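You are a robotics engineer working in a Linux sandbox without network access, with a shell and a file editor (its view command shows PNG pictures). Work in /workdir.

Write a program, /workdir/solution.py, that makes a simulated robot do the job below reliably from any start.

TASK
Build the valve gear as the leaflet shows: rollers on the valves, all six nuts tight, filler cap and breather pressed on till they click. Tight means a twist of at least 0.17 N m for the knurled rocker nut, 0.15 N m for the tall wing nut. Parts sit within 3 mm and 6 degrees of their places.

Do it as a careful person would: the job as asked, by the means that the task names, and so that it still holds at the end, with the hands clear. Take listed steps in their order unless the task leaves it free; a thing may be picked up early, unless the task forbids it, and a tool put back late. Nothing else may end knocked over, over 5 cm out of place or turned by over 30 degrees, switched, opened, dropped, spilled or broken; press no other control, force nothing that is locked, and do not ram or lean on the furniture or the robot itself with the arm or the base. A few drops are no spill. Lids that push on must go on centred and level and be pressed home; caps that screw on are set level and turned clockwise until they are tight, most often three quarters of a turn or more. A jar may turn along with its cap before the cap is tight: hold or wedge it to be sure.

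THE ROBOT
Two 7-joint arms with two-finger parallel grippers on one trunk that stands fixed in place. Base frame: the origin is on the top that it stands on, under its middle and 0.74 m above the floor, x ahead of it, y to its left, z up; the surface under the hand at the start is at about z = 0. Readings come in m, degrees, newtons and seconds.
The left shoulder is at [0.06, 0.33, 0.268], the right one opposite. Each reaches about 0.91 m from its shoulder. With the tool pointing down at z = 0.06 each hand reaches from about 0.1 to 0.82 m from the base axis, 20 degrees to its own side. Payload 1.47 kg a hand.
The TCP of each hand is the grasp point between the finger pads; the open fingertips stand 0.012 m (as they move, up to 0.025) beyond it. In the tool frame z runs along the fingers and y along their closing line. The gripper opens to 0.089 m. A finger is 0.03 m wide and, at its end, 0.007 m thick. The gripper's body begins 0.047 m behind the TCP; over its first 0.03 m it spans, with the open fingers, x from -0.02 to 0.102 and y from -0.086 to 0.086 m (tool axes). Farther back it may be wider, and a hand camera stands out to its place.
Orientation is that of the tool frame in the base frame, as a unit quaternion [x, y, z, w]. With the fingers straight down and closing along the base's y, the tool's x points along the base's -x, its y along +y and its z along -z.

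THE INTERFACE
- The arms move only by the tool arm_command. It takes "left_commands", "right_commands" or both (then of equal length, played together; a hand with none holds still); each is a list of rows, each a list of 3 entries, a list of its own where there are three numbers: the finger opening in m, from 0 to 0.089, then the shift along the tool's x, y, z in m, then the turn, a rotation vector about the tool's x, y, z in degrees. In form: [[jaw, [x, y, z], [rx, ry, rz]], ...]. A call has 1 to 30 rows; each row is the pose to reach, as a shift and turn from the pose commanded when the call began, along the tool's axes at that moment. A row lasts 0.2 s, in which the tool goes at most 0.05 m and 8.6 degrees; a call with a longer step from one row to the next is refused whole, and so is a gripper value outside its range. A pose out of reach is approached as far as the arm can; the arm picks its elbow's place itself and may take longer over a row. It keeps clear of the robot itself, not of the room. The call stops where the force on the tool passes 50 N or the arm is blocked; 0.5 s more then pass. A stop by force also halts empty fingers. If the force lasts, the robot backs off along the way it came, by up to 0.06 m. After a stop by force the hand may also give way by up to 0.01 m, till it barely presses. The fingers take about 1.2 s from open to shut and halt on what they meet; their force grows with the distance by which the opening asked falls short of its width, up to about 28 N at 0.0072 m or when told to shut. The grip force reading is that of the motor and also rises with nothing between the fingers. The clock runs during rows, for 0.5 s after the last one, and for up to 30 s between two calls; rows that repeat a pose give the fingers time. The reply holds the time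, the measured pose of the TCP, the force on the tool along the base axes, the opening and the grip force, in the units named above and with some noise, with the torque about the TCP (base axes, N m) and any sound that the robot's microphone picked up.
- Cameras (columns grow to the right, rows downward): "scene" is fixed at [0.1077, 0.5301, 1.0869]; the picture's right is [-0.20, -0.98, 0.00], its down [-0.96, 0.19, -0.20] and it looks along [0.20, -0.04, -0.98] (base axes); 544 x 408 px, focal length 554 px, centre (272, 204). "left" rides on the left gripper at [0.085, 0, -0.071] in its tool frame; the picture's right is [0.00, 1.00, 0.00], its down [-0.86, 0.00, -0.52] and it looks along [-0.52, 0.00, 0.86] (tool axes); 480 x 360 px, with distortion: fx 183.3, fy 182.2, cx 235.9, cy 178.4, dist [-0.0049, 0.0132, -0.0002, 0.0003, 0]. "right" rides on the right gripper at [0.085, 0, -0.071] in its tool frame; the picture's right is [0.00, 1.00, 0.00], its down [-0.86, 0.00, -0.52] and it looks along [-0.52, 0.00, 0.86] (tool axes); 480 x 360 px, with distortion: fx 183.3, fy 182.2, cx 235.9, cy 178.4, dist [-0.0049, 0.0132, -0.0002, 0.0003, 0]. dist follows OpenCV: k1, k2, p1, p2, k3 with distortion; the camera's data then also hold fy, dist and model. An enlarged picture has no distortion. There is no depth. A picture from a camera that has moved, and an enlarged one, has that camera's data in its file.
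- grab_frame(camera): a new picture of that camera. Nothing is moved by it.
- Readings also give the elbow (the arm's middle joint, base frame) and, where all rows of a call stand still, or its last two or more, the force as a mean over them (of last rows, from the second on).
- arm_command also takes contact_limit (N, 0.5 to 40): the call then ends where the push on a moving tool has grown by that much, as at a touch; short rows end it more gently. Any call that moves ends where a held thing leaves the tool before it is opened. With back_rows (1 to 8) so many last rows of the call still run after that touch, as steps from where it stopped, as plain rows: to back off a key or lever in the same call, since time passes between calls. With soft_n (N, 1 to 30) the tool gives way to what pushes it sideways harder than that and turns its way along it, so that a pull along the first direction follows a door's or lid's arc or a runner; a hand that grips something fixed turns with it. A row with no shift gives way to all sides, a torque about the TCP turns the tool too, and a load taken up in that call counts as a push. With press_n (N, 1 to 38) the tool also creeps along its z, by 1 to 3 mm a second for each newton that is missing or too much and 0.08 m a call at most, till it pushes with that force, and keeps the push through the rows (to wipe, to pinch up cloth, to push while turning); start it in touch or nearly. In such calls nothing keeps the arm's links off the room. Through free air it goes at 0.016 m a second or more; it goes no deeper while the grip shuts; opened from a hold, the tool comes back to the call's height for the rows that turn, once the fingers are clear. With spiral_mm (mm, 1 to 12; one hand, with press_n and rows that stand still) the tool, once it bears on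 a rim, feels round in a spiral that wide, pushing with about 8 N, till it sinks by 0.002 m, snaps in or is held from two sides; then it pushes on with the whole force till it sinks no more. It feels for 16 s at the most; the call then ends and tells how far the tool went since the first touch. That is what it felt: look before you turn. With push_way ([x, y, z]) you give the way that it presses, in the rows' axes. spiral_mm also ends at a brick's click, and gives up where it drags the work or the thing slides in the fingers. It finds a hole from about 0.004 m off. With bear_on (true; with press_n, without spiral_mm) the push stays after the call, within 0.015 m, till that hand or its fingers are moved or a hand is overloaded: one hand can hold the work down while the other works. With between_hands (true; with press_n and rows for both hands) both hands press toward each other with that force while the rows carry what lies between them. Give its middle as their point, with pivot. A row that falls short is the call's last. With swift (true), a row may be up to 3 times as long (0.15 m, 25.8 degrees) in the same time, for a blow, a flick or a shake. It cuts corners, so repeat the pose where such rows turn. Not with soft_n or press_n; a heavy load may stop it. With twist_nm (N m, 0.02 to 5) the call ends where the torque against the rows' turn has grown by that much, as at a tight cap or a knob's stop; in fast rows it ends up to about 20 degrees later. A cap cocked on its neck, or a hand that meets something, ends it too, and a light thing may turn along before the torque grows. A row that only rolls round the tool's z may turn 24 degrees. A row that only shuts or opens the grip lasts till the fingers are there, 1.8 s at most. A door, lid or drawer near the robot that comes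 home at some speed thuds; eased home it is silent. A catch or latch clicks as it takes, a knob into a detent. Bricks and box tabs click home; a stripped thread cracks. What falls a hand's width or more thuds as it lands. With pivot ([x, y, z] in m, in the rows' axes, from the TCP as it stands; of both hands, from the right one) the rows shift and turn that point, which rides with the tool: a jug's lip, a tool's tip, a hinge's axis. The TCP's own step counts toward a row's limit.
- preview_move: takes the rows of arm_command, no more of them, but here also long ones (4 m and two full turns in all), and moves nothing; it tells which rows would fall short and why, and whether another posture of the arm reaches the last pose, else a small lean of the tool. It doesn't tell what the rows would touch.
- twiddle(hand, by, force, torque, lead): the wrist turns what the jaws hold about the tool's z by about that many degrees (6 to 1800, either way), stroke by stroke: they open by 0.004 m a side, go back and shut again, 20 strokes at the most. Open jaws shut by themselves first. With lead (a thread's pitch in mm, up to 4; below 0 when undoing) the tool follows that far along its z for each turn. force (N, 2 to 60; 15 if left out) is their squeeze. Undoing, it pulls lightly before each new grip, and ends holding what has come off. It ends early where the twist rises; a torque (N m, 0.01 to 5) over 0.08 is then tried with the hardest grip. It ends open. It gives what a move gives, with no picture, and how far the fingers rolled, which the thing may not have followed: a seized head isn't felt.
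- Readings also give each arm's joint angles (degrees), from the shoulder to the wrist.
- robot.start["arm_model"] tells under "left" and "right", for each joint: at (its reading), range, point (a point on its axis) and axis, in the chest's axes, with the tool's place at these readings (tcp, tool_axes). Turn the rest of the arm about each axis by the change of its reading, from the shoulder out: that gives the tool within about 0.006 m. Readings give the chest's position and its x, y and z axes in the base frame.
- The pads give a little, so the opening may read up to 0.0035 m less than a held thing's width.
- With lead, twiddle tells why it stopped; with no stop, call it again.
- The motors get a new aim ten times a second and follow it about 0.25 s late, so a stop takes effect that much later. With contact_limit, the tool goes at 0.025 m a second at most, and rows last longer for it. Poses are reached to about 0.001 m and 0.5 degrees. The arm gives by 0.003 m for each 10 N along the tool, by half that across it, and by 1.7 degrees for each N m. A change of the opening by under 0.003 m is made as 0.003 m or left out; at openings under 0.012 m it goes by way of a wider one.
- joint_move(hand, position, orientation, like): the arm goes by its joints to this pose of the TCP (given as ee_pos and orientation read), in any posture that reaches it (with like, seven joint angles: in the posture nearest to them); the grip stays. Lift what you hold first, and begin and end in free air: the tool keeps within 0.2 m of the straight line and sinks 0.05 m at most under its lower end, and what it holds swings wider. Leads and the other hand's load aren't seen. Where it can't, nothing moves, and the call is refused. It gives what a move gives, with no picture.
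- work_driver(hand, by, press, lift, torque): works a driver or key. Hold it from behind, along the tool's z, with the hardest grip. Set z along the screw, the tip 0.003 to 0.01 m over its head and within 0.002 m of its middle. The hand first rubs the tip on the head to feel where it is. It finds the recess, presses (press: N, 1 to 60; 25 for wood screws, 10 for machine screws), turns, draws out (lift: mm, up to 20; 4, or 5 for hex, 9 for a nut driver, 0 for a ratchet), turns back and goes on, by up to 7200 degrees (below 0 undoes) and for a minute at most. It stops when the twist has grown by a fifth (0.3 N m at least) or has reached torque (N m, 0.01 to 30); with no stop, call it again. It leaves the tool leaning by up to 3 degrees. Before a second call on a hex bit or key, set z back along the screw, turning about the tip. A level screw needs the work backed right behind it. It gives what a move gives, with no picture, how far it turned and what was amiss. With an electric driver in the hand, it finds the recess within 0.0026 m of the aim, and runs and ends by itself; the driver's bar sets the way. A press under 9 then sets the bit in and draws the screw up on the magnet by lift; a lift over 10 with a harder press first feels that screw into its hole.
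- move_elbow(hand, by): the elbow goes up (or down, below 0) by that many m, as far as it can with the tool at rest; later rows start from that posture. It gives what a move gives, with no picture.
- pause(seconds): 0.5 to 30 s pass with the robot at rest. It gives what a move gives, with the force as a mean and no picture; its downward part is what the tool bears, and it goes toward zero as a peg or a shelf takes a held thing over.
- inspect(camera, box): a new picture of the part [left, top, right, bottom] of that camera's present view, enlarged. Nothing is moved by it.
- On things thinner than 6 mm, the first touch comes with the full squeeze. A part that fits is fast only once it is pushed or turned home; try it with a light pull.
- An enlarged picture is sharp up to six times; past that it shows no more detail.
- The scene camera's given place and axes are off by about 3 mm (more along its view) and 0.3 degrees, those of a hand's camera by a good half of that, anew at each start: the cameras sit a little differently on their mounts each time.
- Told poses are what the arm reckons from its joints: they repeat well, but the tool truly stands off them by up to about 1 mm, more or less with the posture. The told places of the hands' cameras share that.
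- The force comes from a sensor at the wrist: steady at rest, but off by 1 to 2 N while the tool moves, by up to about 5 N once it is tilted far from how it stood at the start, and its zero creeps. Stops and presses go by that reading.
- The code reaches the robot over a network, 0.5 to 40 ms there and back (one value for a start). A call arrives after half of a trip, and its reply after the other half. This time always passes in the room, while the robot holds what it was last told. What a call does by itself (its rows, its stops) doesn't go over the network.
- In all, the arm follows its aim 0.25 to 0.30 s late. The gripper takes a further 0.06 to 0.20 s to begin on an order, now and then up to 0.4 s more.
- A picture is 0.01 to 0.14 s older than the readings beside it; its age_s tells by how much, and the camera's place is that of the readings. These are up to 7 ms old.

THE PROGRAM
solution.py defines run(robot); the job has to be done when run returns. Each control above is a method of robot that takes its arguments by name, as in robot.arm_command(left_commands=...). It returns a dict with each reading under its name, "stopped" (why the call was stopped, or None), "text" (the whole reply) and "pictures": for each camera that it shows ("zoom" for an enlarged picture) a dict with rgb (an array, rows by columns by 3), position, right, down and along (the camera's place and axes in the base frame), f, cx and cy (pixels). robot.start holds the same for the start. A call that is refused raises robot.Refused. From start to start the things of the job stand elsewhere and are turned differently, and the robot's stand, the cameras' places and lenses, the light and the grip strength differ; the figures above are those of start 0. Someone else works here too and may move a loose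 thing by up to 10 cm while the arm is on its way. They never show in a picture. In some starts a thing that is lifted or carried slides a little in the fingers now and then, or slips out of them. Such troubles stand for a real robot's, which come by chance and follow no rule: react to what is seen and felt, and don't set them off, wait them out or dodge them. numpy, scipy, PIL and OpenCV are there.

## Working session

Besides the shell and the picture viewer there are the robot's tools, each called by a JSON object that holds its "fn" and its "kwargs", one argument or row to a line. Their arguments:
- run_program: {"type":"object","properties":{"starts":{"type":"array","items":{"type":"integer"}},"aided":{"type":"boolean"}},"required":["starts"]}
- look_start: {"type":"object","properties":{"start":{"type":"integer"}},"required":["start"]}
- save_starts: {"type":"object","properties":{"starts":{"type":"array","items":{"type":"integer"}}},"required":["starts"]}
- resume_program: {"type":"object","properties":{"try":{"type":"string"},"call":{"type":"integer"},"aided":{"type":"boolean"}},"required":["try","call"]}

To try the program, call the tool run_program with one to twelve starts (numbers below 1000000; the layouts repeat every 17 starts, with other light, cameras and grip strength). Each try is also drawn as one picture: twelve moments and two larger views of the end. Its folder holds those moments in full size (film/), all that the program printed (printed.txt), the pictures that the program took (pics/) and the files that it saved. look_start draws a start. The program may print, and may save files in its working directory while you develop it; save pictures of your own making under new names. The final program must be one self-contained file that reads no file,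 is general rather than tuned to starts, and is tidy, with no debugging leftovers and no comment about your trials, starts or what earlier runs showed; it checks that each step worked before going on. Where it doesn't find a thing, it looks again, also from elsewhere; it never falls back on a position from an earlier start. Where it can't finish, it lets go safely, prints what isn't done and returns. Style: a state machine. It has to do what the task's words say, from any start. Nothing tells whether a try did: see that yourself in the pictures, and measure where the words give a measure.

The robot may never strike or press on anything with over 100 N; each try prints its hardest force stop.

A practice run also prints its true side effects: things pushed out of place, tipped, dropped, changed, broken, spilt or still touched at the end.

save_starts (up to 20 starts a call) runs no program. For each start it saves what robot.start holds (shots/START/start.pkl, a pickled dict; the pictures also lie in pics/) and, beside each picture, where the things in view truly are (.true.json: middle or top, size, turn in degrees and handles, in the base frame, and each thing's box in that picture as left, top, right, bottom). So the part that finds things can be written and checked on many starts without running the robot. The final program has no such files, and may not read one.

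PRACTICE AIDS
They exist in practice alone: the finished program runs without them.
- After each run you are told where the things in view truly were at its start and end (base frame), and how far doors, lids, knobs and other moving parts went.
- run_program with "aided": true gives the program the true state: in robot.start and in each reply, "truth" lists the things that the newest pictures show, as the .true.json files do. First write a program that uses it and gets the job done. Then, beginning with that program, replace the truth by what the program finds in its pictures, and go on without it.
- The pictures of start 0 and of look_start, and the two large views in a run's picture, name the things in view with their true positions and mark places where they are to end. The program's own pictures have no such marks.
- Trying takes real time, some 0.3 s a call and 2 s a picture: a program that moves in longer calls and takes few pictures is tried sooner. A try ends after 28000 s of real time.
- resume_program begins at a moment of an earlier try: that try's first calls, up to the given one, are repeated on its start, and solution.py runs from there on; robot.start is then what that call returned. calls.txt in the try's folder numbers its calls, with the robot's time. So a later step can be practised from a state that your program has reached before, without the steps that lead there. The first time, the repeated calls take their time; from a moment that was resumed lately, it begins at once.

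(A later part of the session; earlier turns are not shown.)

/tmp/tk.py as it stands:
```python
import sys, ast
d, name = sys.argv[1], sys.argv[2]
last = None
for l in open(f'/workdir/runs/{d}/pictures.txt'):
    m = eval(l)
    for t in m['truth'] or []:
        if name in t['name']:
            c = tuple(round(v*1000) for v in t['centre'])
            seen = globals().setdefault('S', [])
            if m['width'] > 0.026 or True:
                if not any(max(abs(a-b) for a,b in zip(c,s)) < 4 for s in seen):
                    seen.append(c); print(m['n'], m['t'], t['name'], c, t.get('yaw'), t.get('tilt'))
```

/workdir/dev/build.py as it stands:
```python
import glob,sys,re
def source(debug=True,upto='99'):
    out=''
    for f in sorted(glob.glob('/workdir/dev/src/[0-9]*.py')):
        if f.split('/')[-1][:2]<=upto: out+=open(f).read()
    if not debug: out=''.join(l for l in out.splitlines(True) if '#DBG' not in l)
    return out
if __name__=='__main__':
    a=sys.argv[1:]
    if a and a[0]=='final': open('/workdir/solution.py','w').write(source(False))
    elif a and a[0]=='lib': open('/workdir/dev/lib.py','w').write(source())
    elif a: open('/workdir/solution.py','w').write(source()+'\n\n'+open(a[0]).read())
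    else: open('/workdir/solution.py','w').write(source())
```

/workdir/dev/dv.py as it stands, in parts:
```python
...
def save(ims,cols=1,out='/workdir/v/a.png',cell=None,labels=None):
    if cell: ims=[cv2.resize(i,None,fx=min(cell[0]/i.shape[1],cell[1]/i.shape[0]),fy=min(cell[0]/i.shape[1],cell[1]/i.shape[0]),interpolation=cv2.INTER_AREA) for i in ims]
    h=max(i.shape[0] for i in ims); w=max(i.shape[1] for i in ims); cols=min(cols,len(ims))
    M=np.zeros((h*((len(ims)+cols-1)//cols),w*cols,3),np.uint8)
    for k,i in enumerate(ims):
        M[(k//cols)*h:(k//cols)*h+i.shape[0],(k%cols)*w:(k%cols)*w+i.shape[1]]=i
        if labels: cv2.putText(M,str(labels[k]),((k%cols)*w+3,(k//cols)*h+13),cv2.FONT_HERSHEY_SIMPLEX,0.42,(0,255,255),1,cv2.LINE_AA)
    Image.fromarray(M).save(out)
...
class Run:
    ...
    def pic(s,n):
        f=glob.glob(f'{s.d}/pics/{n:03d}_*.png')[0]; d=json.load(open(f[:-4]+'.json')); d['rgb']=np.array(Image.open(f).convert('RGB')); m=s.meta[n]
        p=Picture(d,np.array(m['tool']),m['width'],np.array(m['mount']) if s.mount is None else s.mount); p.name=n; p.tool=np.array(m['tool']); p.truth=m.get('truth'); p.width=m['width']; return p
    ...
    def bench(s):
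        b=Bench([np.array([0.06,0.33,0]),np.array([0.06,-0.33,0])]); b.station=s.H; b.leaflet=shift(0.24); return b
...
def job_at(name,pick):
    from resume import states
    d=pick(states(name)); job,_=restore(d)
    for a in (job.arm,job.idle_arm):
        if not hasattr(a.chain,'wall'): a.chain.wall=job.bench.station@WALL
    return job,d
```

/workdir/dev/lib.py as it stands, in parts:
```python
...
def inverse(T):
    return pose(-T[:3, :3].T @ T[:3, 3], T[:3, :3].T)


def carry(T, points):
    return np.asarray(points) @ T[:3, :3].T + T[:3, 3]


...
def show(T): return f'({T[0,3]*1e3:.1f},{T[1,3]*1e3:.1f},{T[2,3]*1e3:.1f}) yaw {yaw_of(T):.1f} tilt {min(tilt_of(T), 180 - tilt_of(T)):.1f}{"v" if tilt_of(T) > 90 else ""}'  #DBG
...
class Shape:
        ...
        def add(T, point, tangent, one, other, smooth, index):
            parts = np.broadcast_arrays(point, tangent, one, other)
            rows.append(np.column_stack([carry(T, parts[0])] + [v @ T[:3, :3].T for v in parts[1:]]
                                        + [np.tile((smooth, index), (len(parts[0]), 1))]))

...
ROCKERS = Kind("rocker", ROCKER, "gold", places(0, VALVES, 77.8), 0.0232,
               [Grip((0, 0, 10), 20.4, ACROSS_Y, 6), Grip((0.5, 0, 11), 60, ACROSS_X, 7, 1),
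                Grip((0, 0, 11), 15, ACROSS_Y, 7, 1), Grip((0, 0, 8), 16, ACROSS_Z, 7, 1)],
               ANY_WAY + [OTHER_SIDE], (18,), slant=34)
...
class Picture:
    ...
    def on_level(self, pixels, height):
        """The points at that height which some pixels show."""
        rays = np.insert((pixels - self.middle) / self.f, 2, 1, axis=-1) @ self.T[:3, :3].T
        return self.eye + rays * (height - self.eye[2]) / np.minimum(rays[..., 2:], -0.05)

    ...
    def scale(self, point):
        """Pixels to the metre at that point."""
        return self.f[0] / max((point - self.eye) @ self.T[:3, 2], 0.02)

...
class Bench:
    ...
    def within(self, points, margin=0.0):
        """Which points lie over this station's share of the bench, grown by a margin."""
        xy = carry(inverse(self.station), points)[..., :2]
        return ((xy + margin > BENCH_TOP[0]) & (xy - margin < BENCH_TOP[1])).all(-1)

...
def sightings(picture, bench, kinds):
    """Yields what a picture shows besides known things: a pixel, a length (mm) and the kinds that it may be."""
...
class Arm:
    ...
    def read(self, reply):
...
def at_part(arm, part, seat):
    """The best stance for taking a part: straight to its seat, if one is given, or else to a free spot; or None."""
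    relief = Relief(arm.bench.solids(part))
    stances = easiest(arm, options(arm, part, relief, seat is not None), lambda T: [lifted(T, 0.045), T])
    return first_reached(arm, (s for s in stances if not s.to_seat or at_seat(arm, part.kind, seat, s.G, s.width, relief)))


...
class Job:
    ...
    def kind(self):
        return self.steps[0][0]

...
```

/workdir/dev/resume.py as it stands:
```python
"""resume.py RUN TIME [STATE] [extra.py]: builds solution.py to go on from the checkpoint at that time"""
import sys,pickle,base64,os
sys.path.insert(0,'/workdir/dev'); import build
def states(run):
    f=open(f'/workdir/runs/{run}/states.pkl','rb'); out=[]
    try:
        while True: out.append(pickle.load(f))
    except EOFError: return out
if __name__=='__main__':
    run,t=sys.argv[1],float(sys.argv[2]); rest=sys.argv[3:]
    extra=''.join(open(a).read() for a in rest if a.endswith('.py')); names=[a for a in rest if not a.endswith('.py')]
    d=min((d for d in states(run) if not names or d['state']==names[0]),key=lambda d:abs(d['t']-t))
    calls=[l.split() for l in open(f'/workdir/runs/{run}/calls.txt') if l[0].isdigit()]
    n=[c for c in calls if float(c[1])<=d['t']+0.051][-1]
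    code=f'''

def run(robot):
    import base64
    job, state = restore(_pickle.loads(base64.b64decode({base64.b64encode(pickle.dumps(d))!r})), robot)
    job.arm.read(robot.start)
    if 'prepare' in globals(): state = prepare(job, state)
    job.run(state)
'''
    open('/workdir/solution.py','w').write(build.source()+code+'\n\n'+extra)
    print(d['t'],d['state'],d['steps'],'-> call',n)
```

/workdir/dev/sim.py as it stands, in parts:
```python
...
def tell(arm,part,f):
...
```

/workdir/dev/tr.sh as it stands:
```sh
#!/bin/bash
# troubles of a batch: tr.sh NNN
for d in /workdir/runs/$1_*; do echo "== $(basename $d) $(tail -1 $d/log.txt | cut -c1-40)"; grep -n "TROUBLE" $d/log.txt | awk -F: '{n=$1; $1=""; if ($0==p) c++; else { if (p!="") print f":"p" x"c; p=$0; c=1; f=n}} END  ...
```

View /workdir/v/a.png

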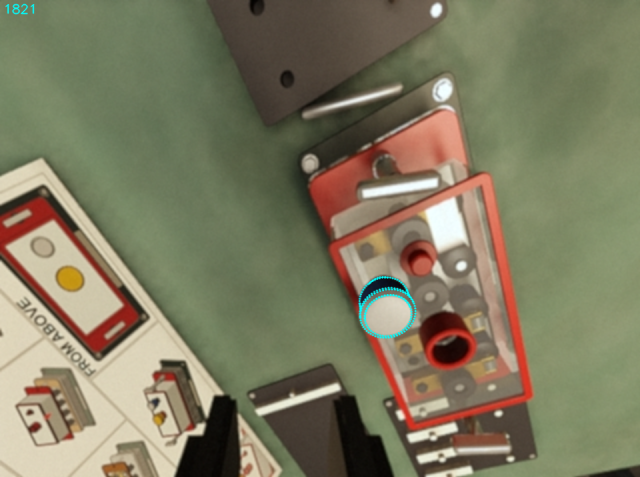

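```bash
cd /workdir; cat > /tmp/a.py <<'E'
from sim import *
from resume import states
import re
for name in ('025_start73','025_start78','025_start84','025_start70','025_start77','025_start71','025_start72','025_start75','025_start81'):
    log=open(f'/workdir/runs/{name}/log.txt').read().split('\n'); seen=set()
    for i,l in enumerate(log):
        if 'no grasp reaches' in l:
            j=i
            while not re.match(r'\d+ cpu\d+ PLAN',log[j]): j-=1
            t=float(log[j].split()[0]); key=log[j].split()[3]
            if key in seen: continue
            seen.add(key)
            job,d=job_at(name,lambda S:min((d for d in S if d['state']=='PLAN'),key=lambda d:abs(d['t']-t)))
            arm=job.arm; arm.__class__=FakeArm; arm.previews=0
            t0=time.time(); f=at_part(arm,job.part,job.seat if job.to_seat else None)
            print(name,t,job.part.kind.name,show(inverse(job.bench.station)@job.part.T),f'{time.time()-t0:.1f}s',tell(arm,job.part,f))
E
./py /tmp/a.py
cat > /tmp/b.py <<'E'
from dv import *
name='025_start78'; r=Run(name)
job,d=job_at(name,lambda S:min((d for d in S if d['state']=='SEARCH'),key=lambda d:abs(d['t']-1526))); b=job.bench
ims=[];lab=[]
for n in [n for n,m in r.meta.items() if 1526<=m['t']<1700]:
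    p=r.pic(n)
    if p.scale(p.on_level(p.middle,0))>1300: continue
    t=time.time(); s=[(px,l,k) for px,l,k in sightings(p,b,[ROCKERS])]
    print(n,f'{time.time()-t:.2f}',[(carry(inverse(b.station),p.on_level(px,0.01)).round(3).tolist(),round(l)) for px,l,k in s if k])
    m=b.within(p.on_level(p.pixels,0.0)); im=p.rgb.copy(); im[~m]//=3
    for px,l,k in s: cv2.circle(im,tuple(px.astype(int).tolist()),12,(255,0,255),2)
    ims.append(im); lab.append(n)
save(ims[:12],4,cell=(360,270),labels=lab)
E
./py /tmp/b.py; python3 /tmp/tk.py 025_start78 "rocker arm" | tail -8
```

```text
025_start73 257.0 pushrod (-7.8,-148.1,20.3) yaw 0.9 tilt 89.2 1.8s NONE
025_start78 288.0 pushrod (37.0,-139.9,3.8) yaw 169.7 tilt 89.8 0.7s NONE
025_start78 392.0 pushrod (-29.8,-122.9,3.8) yaw -16.1 tilt 89.6 0.7s NONE
025_start84 476.0 pushrod (-2.8,-129.8,4.1) yaw 16.4 tilt 89.9 0.7s NONE
025_start70 606.0 pushrod (-7.4,-148.0,19.9) yaw -0.3 tilt 89.2 0.6s move c15.6 lean 23 skew 15 G (-22.1,-2.2,34.5) yaw -112.5 tilt 90.0 w69/82 bite 2.7 foot 333 gap 0.5 -> tilt 90 lean 0 low 1.1 c7.0
025_start77 2799.0 wing nut (-80.7,-255.4,7.3) yaw -163.0 tilt 89.6v 1.0s NONE
862 0.08 [([-0.212, 0.12, 0.01], 32), ([-0.182, 0.128, 0.01], 35)]
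873 0.05 [([0.106, 0.339, 0.01], 69)]
877 0.05 [([0.007, -0.132, 0.01], 60)]
880 0.05 []
882 0.04 [([0.103, 0.34, 0.01], 63)]
884 0.04 [([0.306, -0.18, 0.01], 130)]
890 0.04 []
892 0.04 []
894 0.05 [([-0.198, 0.124, 0.01], 62)]
896 0.05 [([-0.195, 0.125, 0.01], 68)]
899 0.04 [([0.0, -0.132, 0.01], 84)]
902 0.04 [([0.102, 0.341, 0.01], 71)]
907 0.05 []
910 0.04 []
914 0.04 []
921 0.04 [([0.105, 0.342, 0.01], 78)]
931 0.04 []
8 12.8 rocker arm (369, 833, 10) 96.0 0
8 12.8 rocker arm (116, 781, 10) 77.0 0
8 12.8 rocker arm (285, 742, 16) -74.0 10
8 12.8 rocker arm (202, 580, 10) -23.0 0
```

View /workdir/v/a.png

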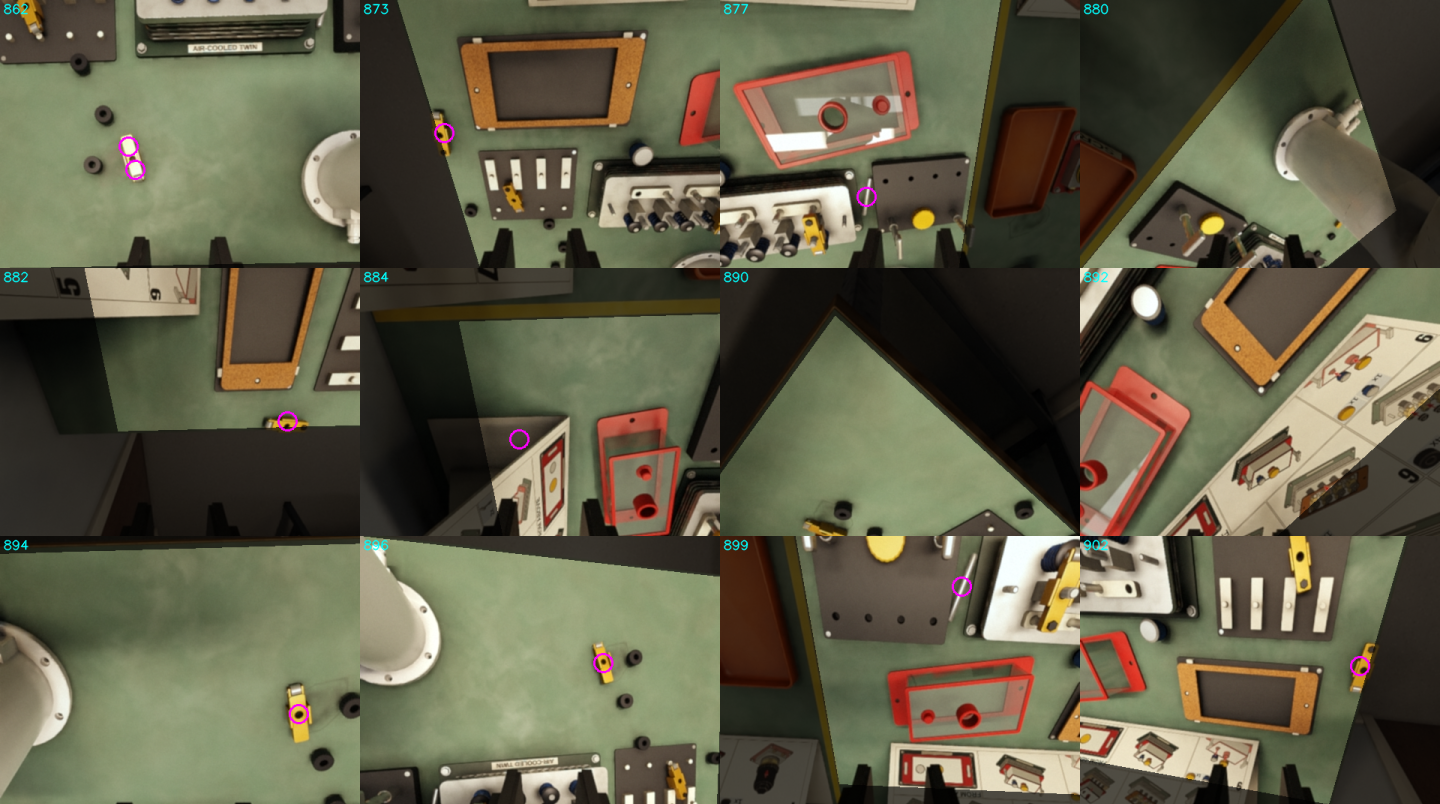

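```bash
cd /workdir; python3 dev/build.py; python3 dev/lint.py; rm -rf dev/src_026; cp -r dev/src dev/src_026
```

```text
unused globals ['restore']
unused methods ['persistent_id', 'reducer_override', 'persistent_load', 'get_ready', 'search', 'identify', 'choose', 'measure', 'plan', 'pick', 'fit', 'fasten', 'twiddle', 'strokes', 'press', 'check', 'recover', 'finish']
long lines [1980]
```

{"fn": "run_program", "kwargs": {
  "starts": [85,86,87,88,89,90,91,92]
}}

```text
start 85: the program ran to its end; ended at 1824 s after 753 calls; force stops 0; side effects: none; picture: runs/026_start85/film.png
truly, at the start (base frame, m): pushrod middle [0.326, 0.331, 0.039], turned -90.0 degrees; rocker arm middle [0.148, 0.518, 0.01], turned 73.0 degrees; pushrod middle [0.326, 0.291, 0.039], turned -90.0 degrees; rocker arm middle [0.169, 0.434, 0.01], turned 106.0 degrees; pushrod middle [0.326, 0.251, 0.039], turned -90.0 degrees; rocker arm middle [0.347, 0.757, 0.018], turned -178.0 degrees; pushrod middle [0.326, 0.211, 0.039], turned -90.0 degrees; rocker arm middle [0.16, 0.661, 0.01], turned -102.0 degrees; pushrod guide middle [0.419, 0.496, 0.005], turned -39.0 degrees; pushrod guide middle [0.485, 0.508, 0.005], turned -98.0 degrees; cork gasket middle [0.45, 0.678, 0.014], turned -90.0 degrees; clear rocker cover middle [0.449, 0.33, 0.043], turned 81.0 degrees; knurled rocker nut middle [0.165, 0.588, 0.008], turned -62.0 degrees; knurled rocker nut middle [0.124, 0.716, 0.008], turned -72.0 degrees; knurled rocker nut middle [0.276, 0.734, 0.012], turned -64.0 degrees; knurled rocker nut middle [0.273, 0.68, 0.012], turned 73.0 degrees
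truly, at the end (base frame, m): rocker arm middle [0.291, 0.433, 0.088], turned -91.0 degrees; rocker arm middle [0.29, 0.473, 0.088], turned -90.0 degrees; rocker arm middle [0.291, 0.553, 0.088], turned -90.0 degrees; pushrod middle [0.315, 0.433, 0.049], turned -147.0 degrees; rocker arm middle [0.291, 0.513, 0.088], turned -90.0 degrees; pushrod guide middle [0.316, 0.533, 0.055], turned -90.0 degrees; pushrod guide middle [0.316, 0.453, 0.055], turned 90.0 degrees; cork gasket middle [0.29, 0.492, 0.052], turned 90.0 degrees; clear rocker cover middle [0.29, 0.493, 0.097], turned -90.0 degrees; knurled rocker nut middle [0.29, 0.473, 0.101], turned -159.0 degrees; knurled rocker nut middle [0.29, 0.433, 0.101], turned -120.0 degrees; knurled rocker nut middle [0.29, 0.513, 0.101], turned 132.0 degrees; knurled rocker nut middle [0.29, 0.553, 0.101], turned 148.0 degrees; tall wing nut middle [0.29, 0.589, 0.098], turned -104.0 degrees; tall wing nut middle [0.29, 0.397, 0.098], turned -82.0 degrees; oil filler cap middle [0.29, 0.493, 0.14], turned -87.0 degrees

start 86: the program ran to its end; ended at 2679 s after 1237 calls; force stops 0; side effects: none; picture: runs/026_start86/film.png
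truly, at the start (base frame, m): pushrod middle [0.326, 0.23, 0.039], turned -90.0 degrees; rocker arm middle [0.296, 0.718, 0.01], turned -92.0 degrees; pushrod middle [0.326, 0.19, 0.039], turned -90.0 degrees; rocker arm middle [0.117, 0.477, 0.01], turned -42.0 degrees; pushrod middle [0.326, 0.15, 0.039], turned -90.0 degrees; rocker arm middle [0.273, 0.642, 0.014], turned -26.0 degrees; pushrod middle [0.326, 0.11, 0.039], turned -90.0 degrees; rocker arm middle [0.145, 0.717, 0.01], turned -107.0 degrees; pushrod guide middle [0.135, 0.243, 0.005], turned -96.0 degrees; pushrod guide middle [0.386, 0.439, 0.005], turned 122.0 degrees; cork gasket middle [0.424, 0.613, 0.01], turned -84.0 degrees; clear rocker cover middle [0.448, 0.2, 0.043], turned -87.0 degrees; knurled rocker nut middle [0.054, 0.604, 0.008], turned -79.0 degrees; knurled rocker nut middle [0.42, 0.356, 0.008], turned -93.0 degrees; knurled rocker nut middle [0.164, 0.309, 0.008], turned 62.0 degrees; knurled rocker nut middle [0.183, 0.398, 0.008], turned -103.0 degrees
truly, at the end (base frame, m): rocker arm middle [0.291, 0.453, 0.088], turned -90.0 degrees; pushrod middle [0.314, 0.412, 0.049], turned -178.0 degrees; rocker arm middle [0.291, 0.373, 0.088], turned -90.0 degrees; pushrod middle [0.315, 0.372, 0.049], turned 11.0 degrees; rocker arm middle [0.291, 0.412, 0.088], turned -90.0 degrees; pushrod middle [0.315, 0.333, 0.049], turned -113.0 degrees; rocker arm middle [0.291, 0.333, 0.088], turned -90.0 degrees; pushrod guide middle [0.315, 0.432, 0.055], turned -90.0 degrees; pushrod guide middle [0.316, 0.352, 0.055], turned 90.0 degrees; cork gasket middle [0.29, 0.393, 0.052], turned -90.0 degrees; clear rocker cover middle [0.291, 0.393, 0.097], turned -90.0 degrees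; knurled rocker nut middle [0.29, 0.332, 0.101], turned 17.0 degrees; knurled rocker nut middle [0.29, 0.412, 0.101], turned -41.0 degrees; knurled rocker nut middle [0.29, 0.453, 0.101], turned 167.0 degrees; knurled rocker nut middle [0.29, 0.373, 0.101], turned -21.0 degrees; tall wing nut middle [0.29, 0.488, 0.098], turned -52.0 degrees

start 87: the program ran to its end; ended at 2035 s after 890 calls; force stops 0; side effects: none; picture: runs/026_start87/film.png
truly, at the start (base frame, m): pushrod middle [0.276, -0.119, 0.039], turned -90.0 degrees; rocker arm middle [0.277, 0.358, 0.01], turned -94.0 degrees; pushrod middle [0.276, -0.159, 0.039], turned -90.0 degrees; rocker arm middle [0.17, 0.225, 0.013], turned -75.0 degrees; pushrod middle [0.276, -0.199, 0.039], turned -90.0 degrees; rocker arm middle [0.129, -0.033, 0.01], turned -75.0 degrees; pushrod middle [0.276, -0.239, 0.039], turned -90.0 degrees; rocker arm middle [0.098, 0.131, 0.01], turned -65.0 degrees; pushrod guide middle [0.364, 0.035, 0.005], turned 7.0 degrees; pushrod guide middle [0.475, -0.232, 0.005], turned 86.0 degrees; cork gasket middle [0.4, 0.228, 0.014], turned -90.0 degrees; clear rocker cover middle [0.352, -0.117, 0.043], turned 94.0 degrees; knurled rocker nut middle [0.385, 0.079, 0.008], turned -38.0 degrees; knurled rocker nut middle [0.175, 0.277, 0.012], turned 60.0 degrees; knurled rocker nut middle [0.017, 0.099, 0.008], turned 54.0 degrees; knurled rocker nut middle [0.167, 0.335, 0.008], turned -95.0 degrees
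truly, at the end (base frame, m): pushrod middle [0.265, 0.102, 0.049], turned 55.0 degrees; rocker arm middle [0.241, 0.022, 0.088], turned -90.0 degrees; pushrod middle [0.266, 0.063, 0.049], turned 166.0 degrees; rocker arm middle [0.241, 0.102, 0.088], turned -90.0 degrees; pushrod middle [0.265, 0.022, 0.049], turned 114.0 degrees; rocker arm middle [0.241, 0.062, 0.088], turned -90.0 degrees; pushrod middle [0.265, -0.017, 0.049], turned -80.0 degrees; rocker arm middle [0.241, -0.018, 0.088], turned -90.0 degrees; pushrod guide middle [0.266, 0.083, 0.055], turned 90.0 degrees; pushrod guide middle [0.265, 0.003, 0.055], turned -90.0 degrees; cork gasket middle [0.24, 0.043, 0.052], turned 90.0 degrees; clear rocker cover middle [0.24, 0.043, 0.097], turned -90.0 degrees; knurled rocker nut middle [0.24, 0.063, 0.101], turned 57.0 degrees; knurled rocker nut middle [0.24, -0.017, 0.101], turned 169.0 degrees; knurled rocker nut middle [0.24, 0.103, 0.101], turned -73.0 degrees; knurled rocker nut middle [0.24, 0.023, 0.101], turned 35.0 degrees

start 88: the program ran to its end; ended at 1840 s after 797 calls; force stops 0; side effects: none; picture: runs/026_start88/film.png
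truly, at the start (base frame, m): pushrod middle [0.326, 0.331, 0.039], turned -90.0 degrees; rocker arm middle [0.281, 0.738, 0.017], turned -81.0 degrees; pushrod middle [0.326, 0.291, 0.039], turned -90.0 degrees; rocker arm middle [0.127, 0.668, 0.01], turned 58.0 degrees; pushrod middle [0.326, 0.251, 0.039], turned -90.0 degrees; rocker arm middle [0.342, 0.618, 0.013], turned -108.0 degrees; pushrod middle [0.326, 0.211, 0.039], turned -90.0 degrees; rocker arm middle [0.156, 0.764, 0.01], turned 42.0 degrees; pushrod guide middle [0.379, 0.499, 0.005], turned -157.0 degrees; pushrod guide middle [0.473, 0.514, 0.005], turned -66.0 degrees; cork gasket middle [0.45, 0.678, 0.014], turned -90.0 degrees; clear rocker cover middle [0.431, 0.335, 0.043], turned -82.0 degrees; knurled rocker nut middle [0.368, 0.549, 0.008], turned -126.0 degrees; knurled rocker nut middle [0.075, 0.567, 0.008], turned -60.0 degrees; knurled rocker nut middle [0.173, 0.511, 0.008], turned -45.0 degrees; knurled rocker nut middle [0.402, 0.815, 0.008], turned -80.0 degrees
truly, at the end (base frame, m): rocker arm middle [0.291, 0.513, 0.088], turned -90.0 degrees; pushrod middle [0.314, 0.513, 0.049], turned 49.0 degrees; rocker arm middle [0.291, 0.473, 0.088], turned -90.0 degrees; pushrod middle [0.315, 0.473, 0.049], turned 155.0 degrees; rocker arm middle [0.29, 0.432, 0.088], turned -90.0 degrees; pushrod middle [0.314, 0.433, 0.049], turned 74.0 degrees; rocker arm middle [0.29, 0.553, 0.088], turned -90.0 degrees; pushrod guide middle [0.315, 0.453, 0.055], turned -90.0 degrees; pushrod guide middle [0.315, 0.533, 0.055], turned -90.0 degrees; cork gasket middle [0.29, 0.493, 0.052], turned 90.0 degrees; clear rocker cover middle [0.29, 0.493, 0.097], turned -90.0 degrees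; knurled rocker nut middle [0.29, 0.553, 0.101], turned -94.0 degrees; knurled rocker nut middle [0.29, 0.433, 0.101], turned -59.0 degrees; knurled rocker nut middle [0.29, 0.513, 0.101], turned -85.0 degrees; knurled rocker nut middle [0.29, 0.473, 0.101], turned -17.0 degrees; tall wing nut middle [0.29, 0.589, 0.098], turned -96.0 degrees

start 89: the program ran to its end; ended at 2281 s after 1037 calls; force stops 0; side effects: none; picture: runs/026_start89/film.png
truly, at the start (base frame, m): pushrod middle [0.276, 0.281, 0.039], turned -90.0 degrees; rocker arm middle [0.113, 0.696, 0.01], turned 74.0 degrees; pushrod middle [0.276, 0.241, 0.039], turned -90.0 degrees; rocker arm middle [0.191, 0.761, 0.01], turned 86.0 degrees; pushrod middle [0.276, 0.201, 0.039], turned -90.0 degrees; rocker arm middle [0.411, 0.418, 0.011], turned -110.0 degrees; pushrod middle [0.276, 0.161, 0.039], turned -90.0 degrees; rocker arm middle [0.068, 0.502, 0.01], turned 109.0 degrees; pushrod guide middle [0.359, 0.441, 0.005], turned -116.0 degrees; pushrod guide middle [0.437, 0.421, 0.005], turned -117.0 degrees; cork gasket middle [0.392, 0.575, 0.01], turned 79.0 degrees; clear rocker cover middle [0.412, 0.253, 0.043], turned -90.0 degrees; knurled rocker nut middle [0.329, 0.725, 0.011], turned 90.0 degrees; knurled rocker nut middle [0.125, 0.401, 0.008], turned -98.0 degrees; knurled rocker nut middle [0.302, 0.442, 0.008], turned 173.0 degrees; knurled rocker nut middle [0.048, 0.591, 0.008], turned 157.0 degrees
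truly, at the end (base frame, m): pushrod middle [0.265, 0.503, 0.049], turned -27.0 degrees; rocker arm middle [0.241, 0.463, 0.088], turned -90.0 degrees; pushrod middle [0.265, 0.463, 0.049], turned -24.0 degrees; rocker arm middle [0.24, 0.423, 0.088], turned -91.0 degrees; pushrod middle [0.265, 0.423, 0.049], turned 176.0 degrees; rocker arm middle [0.241, 0.383, 0.088], turned -90.0 degrees; pushrod middle [0.265, 0.383, 0.049], turned 168.0 degrees; rocker arm middle [0.241, 0.503, 0.088], turned -90.0 degrees; pushrod guide middle [0.266, 0.402, 0.055], turned -90.0 degrees; pushrod guide middle [0.266, 0.483, 0.055], turned 90.0 degrees; cork gasket middle [0.24, 0.443, 0.052], turned 90.0 degrees; clear rocker cover middle [0.239, 0.442, 0.097], turned -90.0 degrees; knurled rocker nut middle [0.24, 0.463, 0.101], turned -11.0 degrees; knurled rocker nut middle [0.24, 0.503, 0.101], turned 146.0 degrees; knurled rocker nut middle [0.24, 0.423, 0.101], turned 165.0 degrees; knurled rocker nut middle [0.24, 0.383, 0.101], turned 48.0 degrees

start 90: the program ran to its end; ended at 1928 s after 784 calls; force stops 0; side effects: none; picture: runs/026_start90/film.png
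truly, at the start (base frame, m): pushrod middle [0.326, 0.03, 0.039], turned -90.0 degrees; rocker arm middle [0.224, 0.223, 0.013], turned -19.0 degrees; pushrod middle [0.326, -0.01, 0.039], turned -90.0 degrees; rocker arm middle [0.328, 0.435, 0.018], turned -90.0 degrees; pushrod middle [0.326, -0.05, 0.039], turned -90.0 degrees; rocker arm middle [0.116, 0.237, 0.01], turned -57.0 degrees; pushrod middle [0.326, -0.09, 0.039], turned -90.0 degrees; rocker arm middle [0.089, 0.123, 0.01], turned -34.0 degrees; pushrod guide middle [0.461, 0.208, 0.005], turned -2.0 degrees; pushrod guide middle [0.375, 0.238, 0.005], turned 175.0 degrees; cork gasket middle [0.45, 0.377, 0.014], turned -90.0 degrees; clear rocker cover middle [0.439, 0.035, 0.043], turned -91.0 degrees; knurled rocker nut middle [0.276, 0.384, 0.012], turned 23.0 degrees; knurled rocker nut middle [0.366, 0.186, 0.008], turned 67.0 degrees; knurled rocker nut middle [0.148, 0.486, 0.008], turned -113.0 degrees; knurled rocker nut middle [0.181, 0.378, 0.008], turned 175.0 degrees
truly, at the end (base frame, m): pushrod middle [0.315, 0.252, 0.049], turned -79.0 degrees; rocker arm middle [0.291, 0.172, 0.088], turned -90.0 degrees; pushrod middle [0.315, 0.212, 0.049], turned -85.0 degrees; rocker arm middle [0.291, 0.253, 0.088], turned -90.0 degrees; pushrod middle [0.315, 0.172, 0.049], turned -72.0 degrees; rocker arm middle [0.29, 0.212, 0.088], turned -94.0 degrees; pushrod middle [0.315, 0.132, 0.049], turned 24.0 degrees; rocker arm middle [0.291, 0.132, 0.088], turned -90.0 degrees; pushrod guide middle [0.316, 0.233, 0.055], turned -90.0 degrees; pushrod guide middle [0.316, 0.152, 0.055], turned -90.0 degrees; cork gasket middle [0.291, 0.193, 0.052], turned 90.0 degrees; clear rocker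 cover middle [0.29, 0.193, 0.097], turned -90.0 degrees; knurled rocker nut middle [0.29, 0.173, 0.101], turned -40.0 degrees; knurled rocker nut middle [0.29, 0.132, 0.101], turned 151.0 degrees; knurled rocker nut middle [0.29, 0.212, 0.101], turned 106.0 degrees; knurled rocker nut middle [0.29, 0.253, 0.101], turned -133.0 degrees

start 91: the program ran to its end; ended at 1910 s after 793 calls; force stops 0; side effects: none; picture: runs/026_start91/film.png
truly, at the start (base frame, m): pushrod middle [0.326, 0.231, 0.039], turned -90.0 degrees; rocker arm middle [0.35, 0.696, 0.013], turned -179.0 degrees; pushrod middle [0.326, 0.191, 0.039], turned -90.0 degrees; rocker arm middle [0.155, 0.692, 0.01], turned -39.0 degrees; pushrod middle [0.326, 0.151, 0.039], turned -90.0 degrees; rocker arm middle [0.134, 0.527, 0.01], turned -136.0 degrees; pushrod middle [0.326, 0.111, 0.039], turned -90.0 degrees; rocker arm middle [0.265, 0.531, 0.012], turned 79.0 degrees; pushrod guide middle [0.187, 0.305, 0.005], turned 141.0 degrees; pushrod guide middle [0.49, 0.419, 0.005], turned 56.0 degrees; cork gasket middle [0.45, 0.578, 0.014], turned -90.0 degrees; clear rocker cover middle [0.426, 0.177, 0.043], turned -76.0 degrees; knurled rocker nut middle [0.333, 0.523, 0.008], turned -83.0 degrees; knurled rocker nut middle [0.141, 0.629, 0.008], turned -49.0 degrees; knurled rocker nut middle [0.267, 0.586, 0.012], turned -87.0 degrees; knurled rocker nut middle [0.365, 0.478, 0.008], turned 90.0 degrees
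truly, at the end (base frame, m): rocker arm middle [0.291, 0.373, 0.088], turned -90.0 degrees; pushrod middle [0.315, 0.413, 0.049], turned 17.0 degrees; rocker arm middle [0.291, 0.412, 0.088], turned -90.0 degrees; pushrod middle [0.315, 0.373, 0.049], turned 9.0 degrees; rocker arm middle [0.291, 0.332, 0.088], turned -90.0 degrees; pushrod middle [0.315, 0.333, 0.049], turned 8.0 degrees; rocker arm middle [0.291, 0.453, 0.088], turned -90.0 degrees; pushrod guide middle [0.316, 0.433, 0.055], turned -90.0 degrees; pushrod guide middle [0.315, 0.352, 0.055], turned -90.0 degrees; cork gasket middle [0.29, 0.393, 0.052], turned 90.0 degrees; clear rocker cover middle [0.29, 0.392, 0.097], turned -90.0 degrees; knurled rocker nut middle [0.29, 0.333, 0.101], turned -155.0 degrees; knurled rocker nut middle [0.29, 0.373, 0.101], turned -38.0 degrees; knurled rocker nut middle [0.29, 0.453, 0.101], turned 118.0 degrees; knurled rocker nut middle [0.29, 0.413, 0.101], turned 98.0 degrees; tall wing nut middle [0.29, 0.489, 0.098], turned -72.0 degrees

start 92: the program ran to its end; ended at 1949 s after 786 calls; force stops 0; side effects: none; picture: runs/026_start92/film.png
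truly, at the start (base frame, m): pushrod middle [0.326, 0.231, 0.039], turned -90.0 degrees; rocker arm middle [0.363, 0.573, 0.014], turned 149.0 degrees; pushrod middle [0.326, 0.191, 0.039], turned -90.0 degrees; rocker arm middle [0.274, 0.596, 0.016], turned -89.0 degrees; pushrod middle [0.326, 0.151, 0.039], turned -90.0 degrees; rocker arm middle [0.454, 0.352, 0.01], turned -107.0 degrees; pushrod middle [0.326, 0.111, 0.039], turned -90.0 degrees; rocker arm middle [0.461, 0.425, 0.01], turned -41.0 degrees; pushrod guide middle [0.383, 0.422, 0.005], turned -10.0 degrees; pushrod guide middle [0.143, 0.459, 0.005], turned 151.0 degrees; cork gasket middle [0.45, 0.578, 0.014], turned -90.0 degrees; clear rocker cover middle [0.409, 0.203, 0.043], turned -95.0 degrees; knurled rocker nut middle [0.153, 0.643, 0.008], turned -180.0 degrees; knurled rocker nut middle [0.242, 0.663, 0.012], turned 14.0 degrees; knurled rocker nut middle [0.177, 0.525, 0.008], turned 34.0 degrees; knurled rocker nut middle [0.161, 0.366, 0.008], turned -149.0 degrees
truly, at the end (base frame, m): pushrod middle [0.315, 0.453, 0.049], turned -157.0 degrees; rocker arm middle [0.29, 0.453, 0.088], turned -90.0 degrees; pushrod middle [0.315, 0.412, 0.049], turned 84.0 degrees; rocker arm middle [0.29, 0.373, 0.088], turned -91.0 degrees; pushrod middle [0.314, 0.372, 0.049], turned -108.0 degrees; rocker arm middle [0.29, 0.413, 0.088], turned -90.0 degrees; pushrod middle [0.314, 0.333, 0.049], turned -162.0 degrees; rocker arm middle [0.291, 0.333, 0.088], turned -94.0 degrees; pushrod guide middle [0.315, 0.353, 0.055], turned 90.0 degrees; pushrod guide middle [0.315, 0.432, 0.055], turned 90.0 degrees; cork gasket middle [0.29, 0.393, 0.052], turned 90.0 degrees; clear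 rocker cover middle [0.29, 0.392, 0.097], turned -90.0 degrees; knurled rocker nut middle [0.29, 0.333, 0.101], turned 49.0 degrees; knurled rocker nut middle [0.29, 0.413, 0.101], turned 134.0 degrees; knurled rocker nut middle [0.29, 0.373, 0.101], turned -127.0 degrees; knurled rocker nut middle [0.29, 0.453, 0.101], turned 58.0 degrees
```

```bash
cd /workdir; dev/tr.sh 026 10 170; for d in runs/026_*; do echo "$d: $(cat $d/printed.txt | head -3) snaps: $(grep -c 'press.*snap' $d/log.txt) tight: $(grep -c 'torque asked for' $d/log.txt) limit: $(grep -c 'passed its limit' $d/trace.txt) leant: $(grep -c leant $d/trace.txt)"; done
```

```text
== 026_start85 1822 cpu132 FINISH 0 
461: PICK the fingers were stopped 0.004 m short of the filler cap x1
== 026_start86 2677 cpu214 FINISH 0 
116: PICK the arm fell short by 0.064 m  stopped in row 6 (left hand)  the arm was blocked (arm near the robot's body); the commanded pose is now the measured one x1
125: PICK the arm fell short by 0.030 m  None x1
134: PICK the arm fell short by 0.033 m  None x1
412: IDENTIFY no gasket is in sight x6
536: FIT the cover does not go home x4
== 026_start87 2034 cpu172 FINISH 0 
259: PICK the knurled nut is no longer where it was x1
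297: FASTEN the knurled nut does not get tight x1
332: MEASURE the camera cannot be brought there x11
== 026_start88 1838 cpu141 FINISH 0 
301: FASTEN the knurled nut does not get tight x1
== 026_start89 2279 cpu171 FINISH 0 
212: FIT the arm fell short by 0.041 m  None x1
219: FIT the arm fell short by 0.043 m  None x1
345: PICK the arm fell short by 0.100 m  None x1
354: PICK the arm fell short by 0.101 m  None x1
389: PICK the arm fell short by 0.034 m  None x1
439: PICK the arm fell short by 0.102 m  None x2
513: FIT the gasket does not go home x1
657: PICK the fingers were stopped 0.023 m short of the filler cap x1
== 026_start90 1927 cpu126 FINISH 0 
== 026_start91 1909 cpu135 FINISH 0 
139: PICK the arm fell short by 0.018 m  stopped in row 7 (left hand)  the arm was blocked (arm near the robot's body); the commanded pose is now the measured one x1
== 026_start92 1948 cpu124 FINISH 0 
307: PICK the arm fell short by 0.029 m  None x1
runs/026_start85:  snaps: 2 tight: 4 limit: 0 leant: 0
runs/026_start86:  snaps: 2 tight: 4 limit: 0 leant: 0
runs/026_start87:  snaps: 2 tight: 4 limit: 0 leant: 0
runs/026_start88:  snaps: 2 tight: 4 limit: 0 leant: 0
runs/026_start89:  snaps: 2 tight: 4 limit: 0 leant: 0
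runs/026_start90:  snaps: 2 tight: 4 limit: 0 leant: 0
runs/026_start91:  snaps: 2 tight: 4 limit: 0 leant: 0
runs/026_start92:  snaps: 2 tight: 4 limit: 0 leant: 0
```

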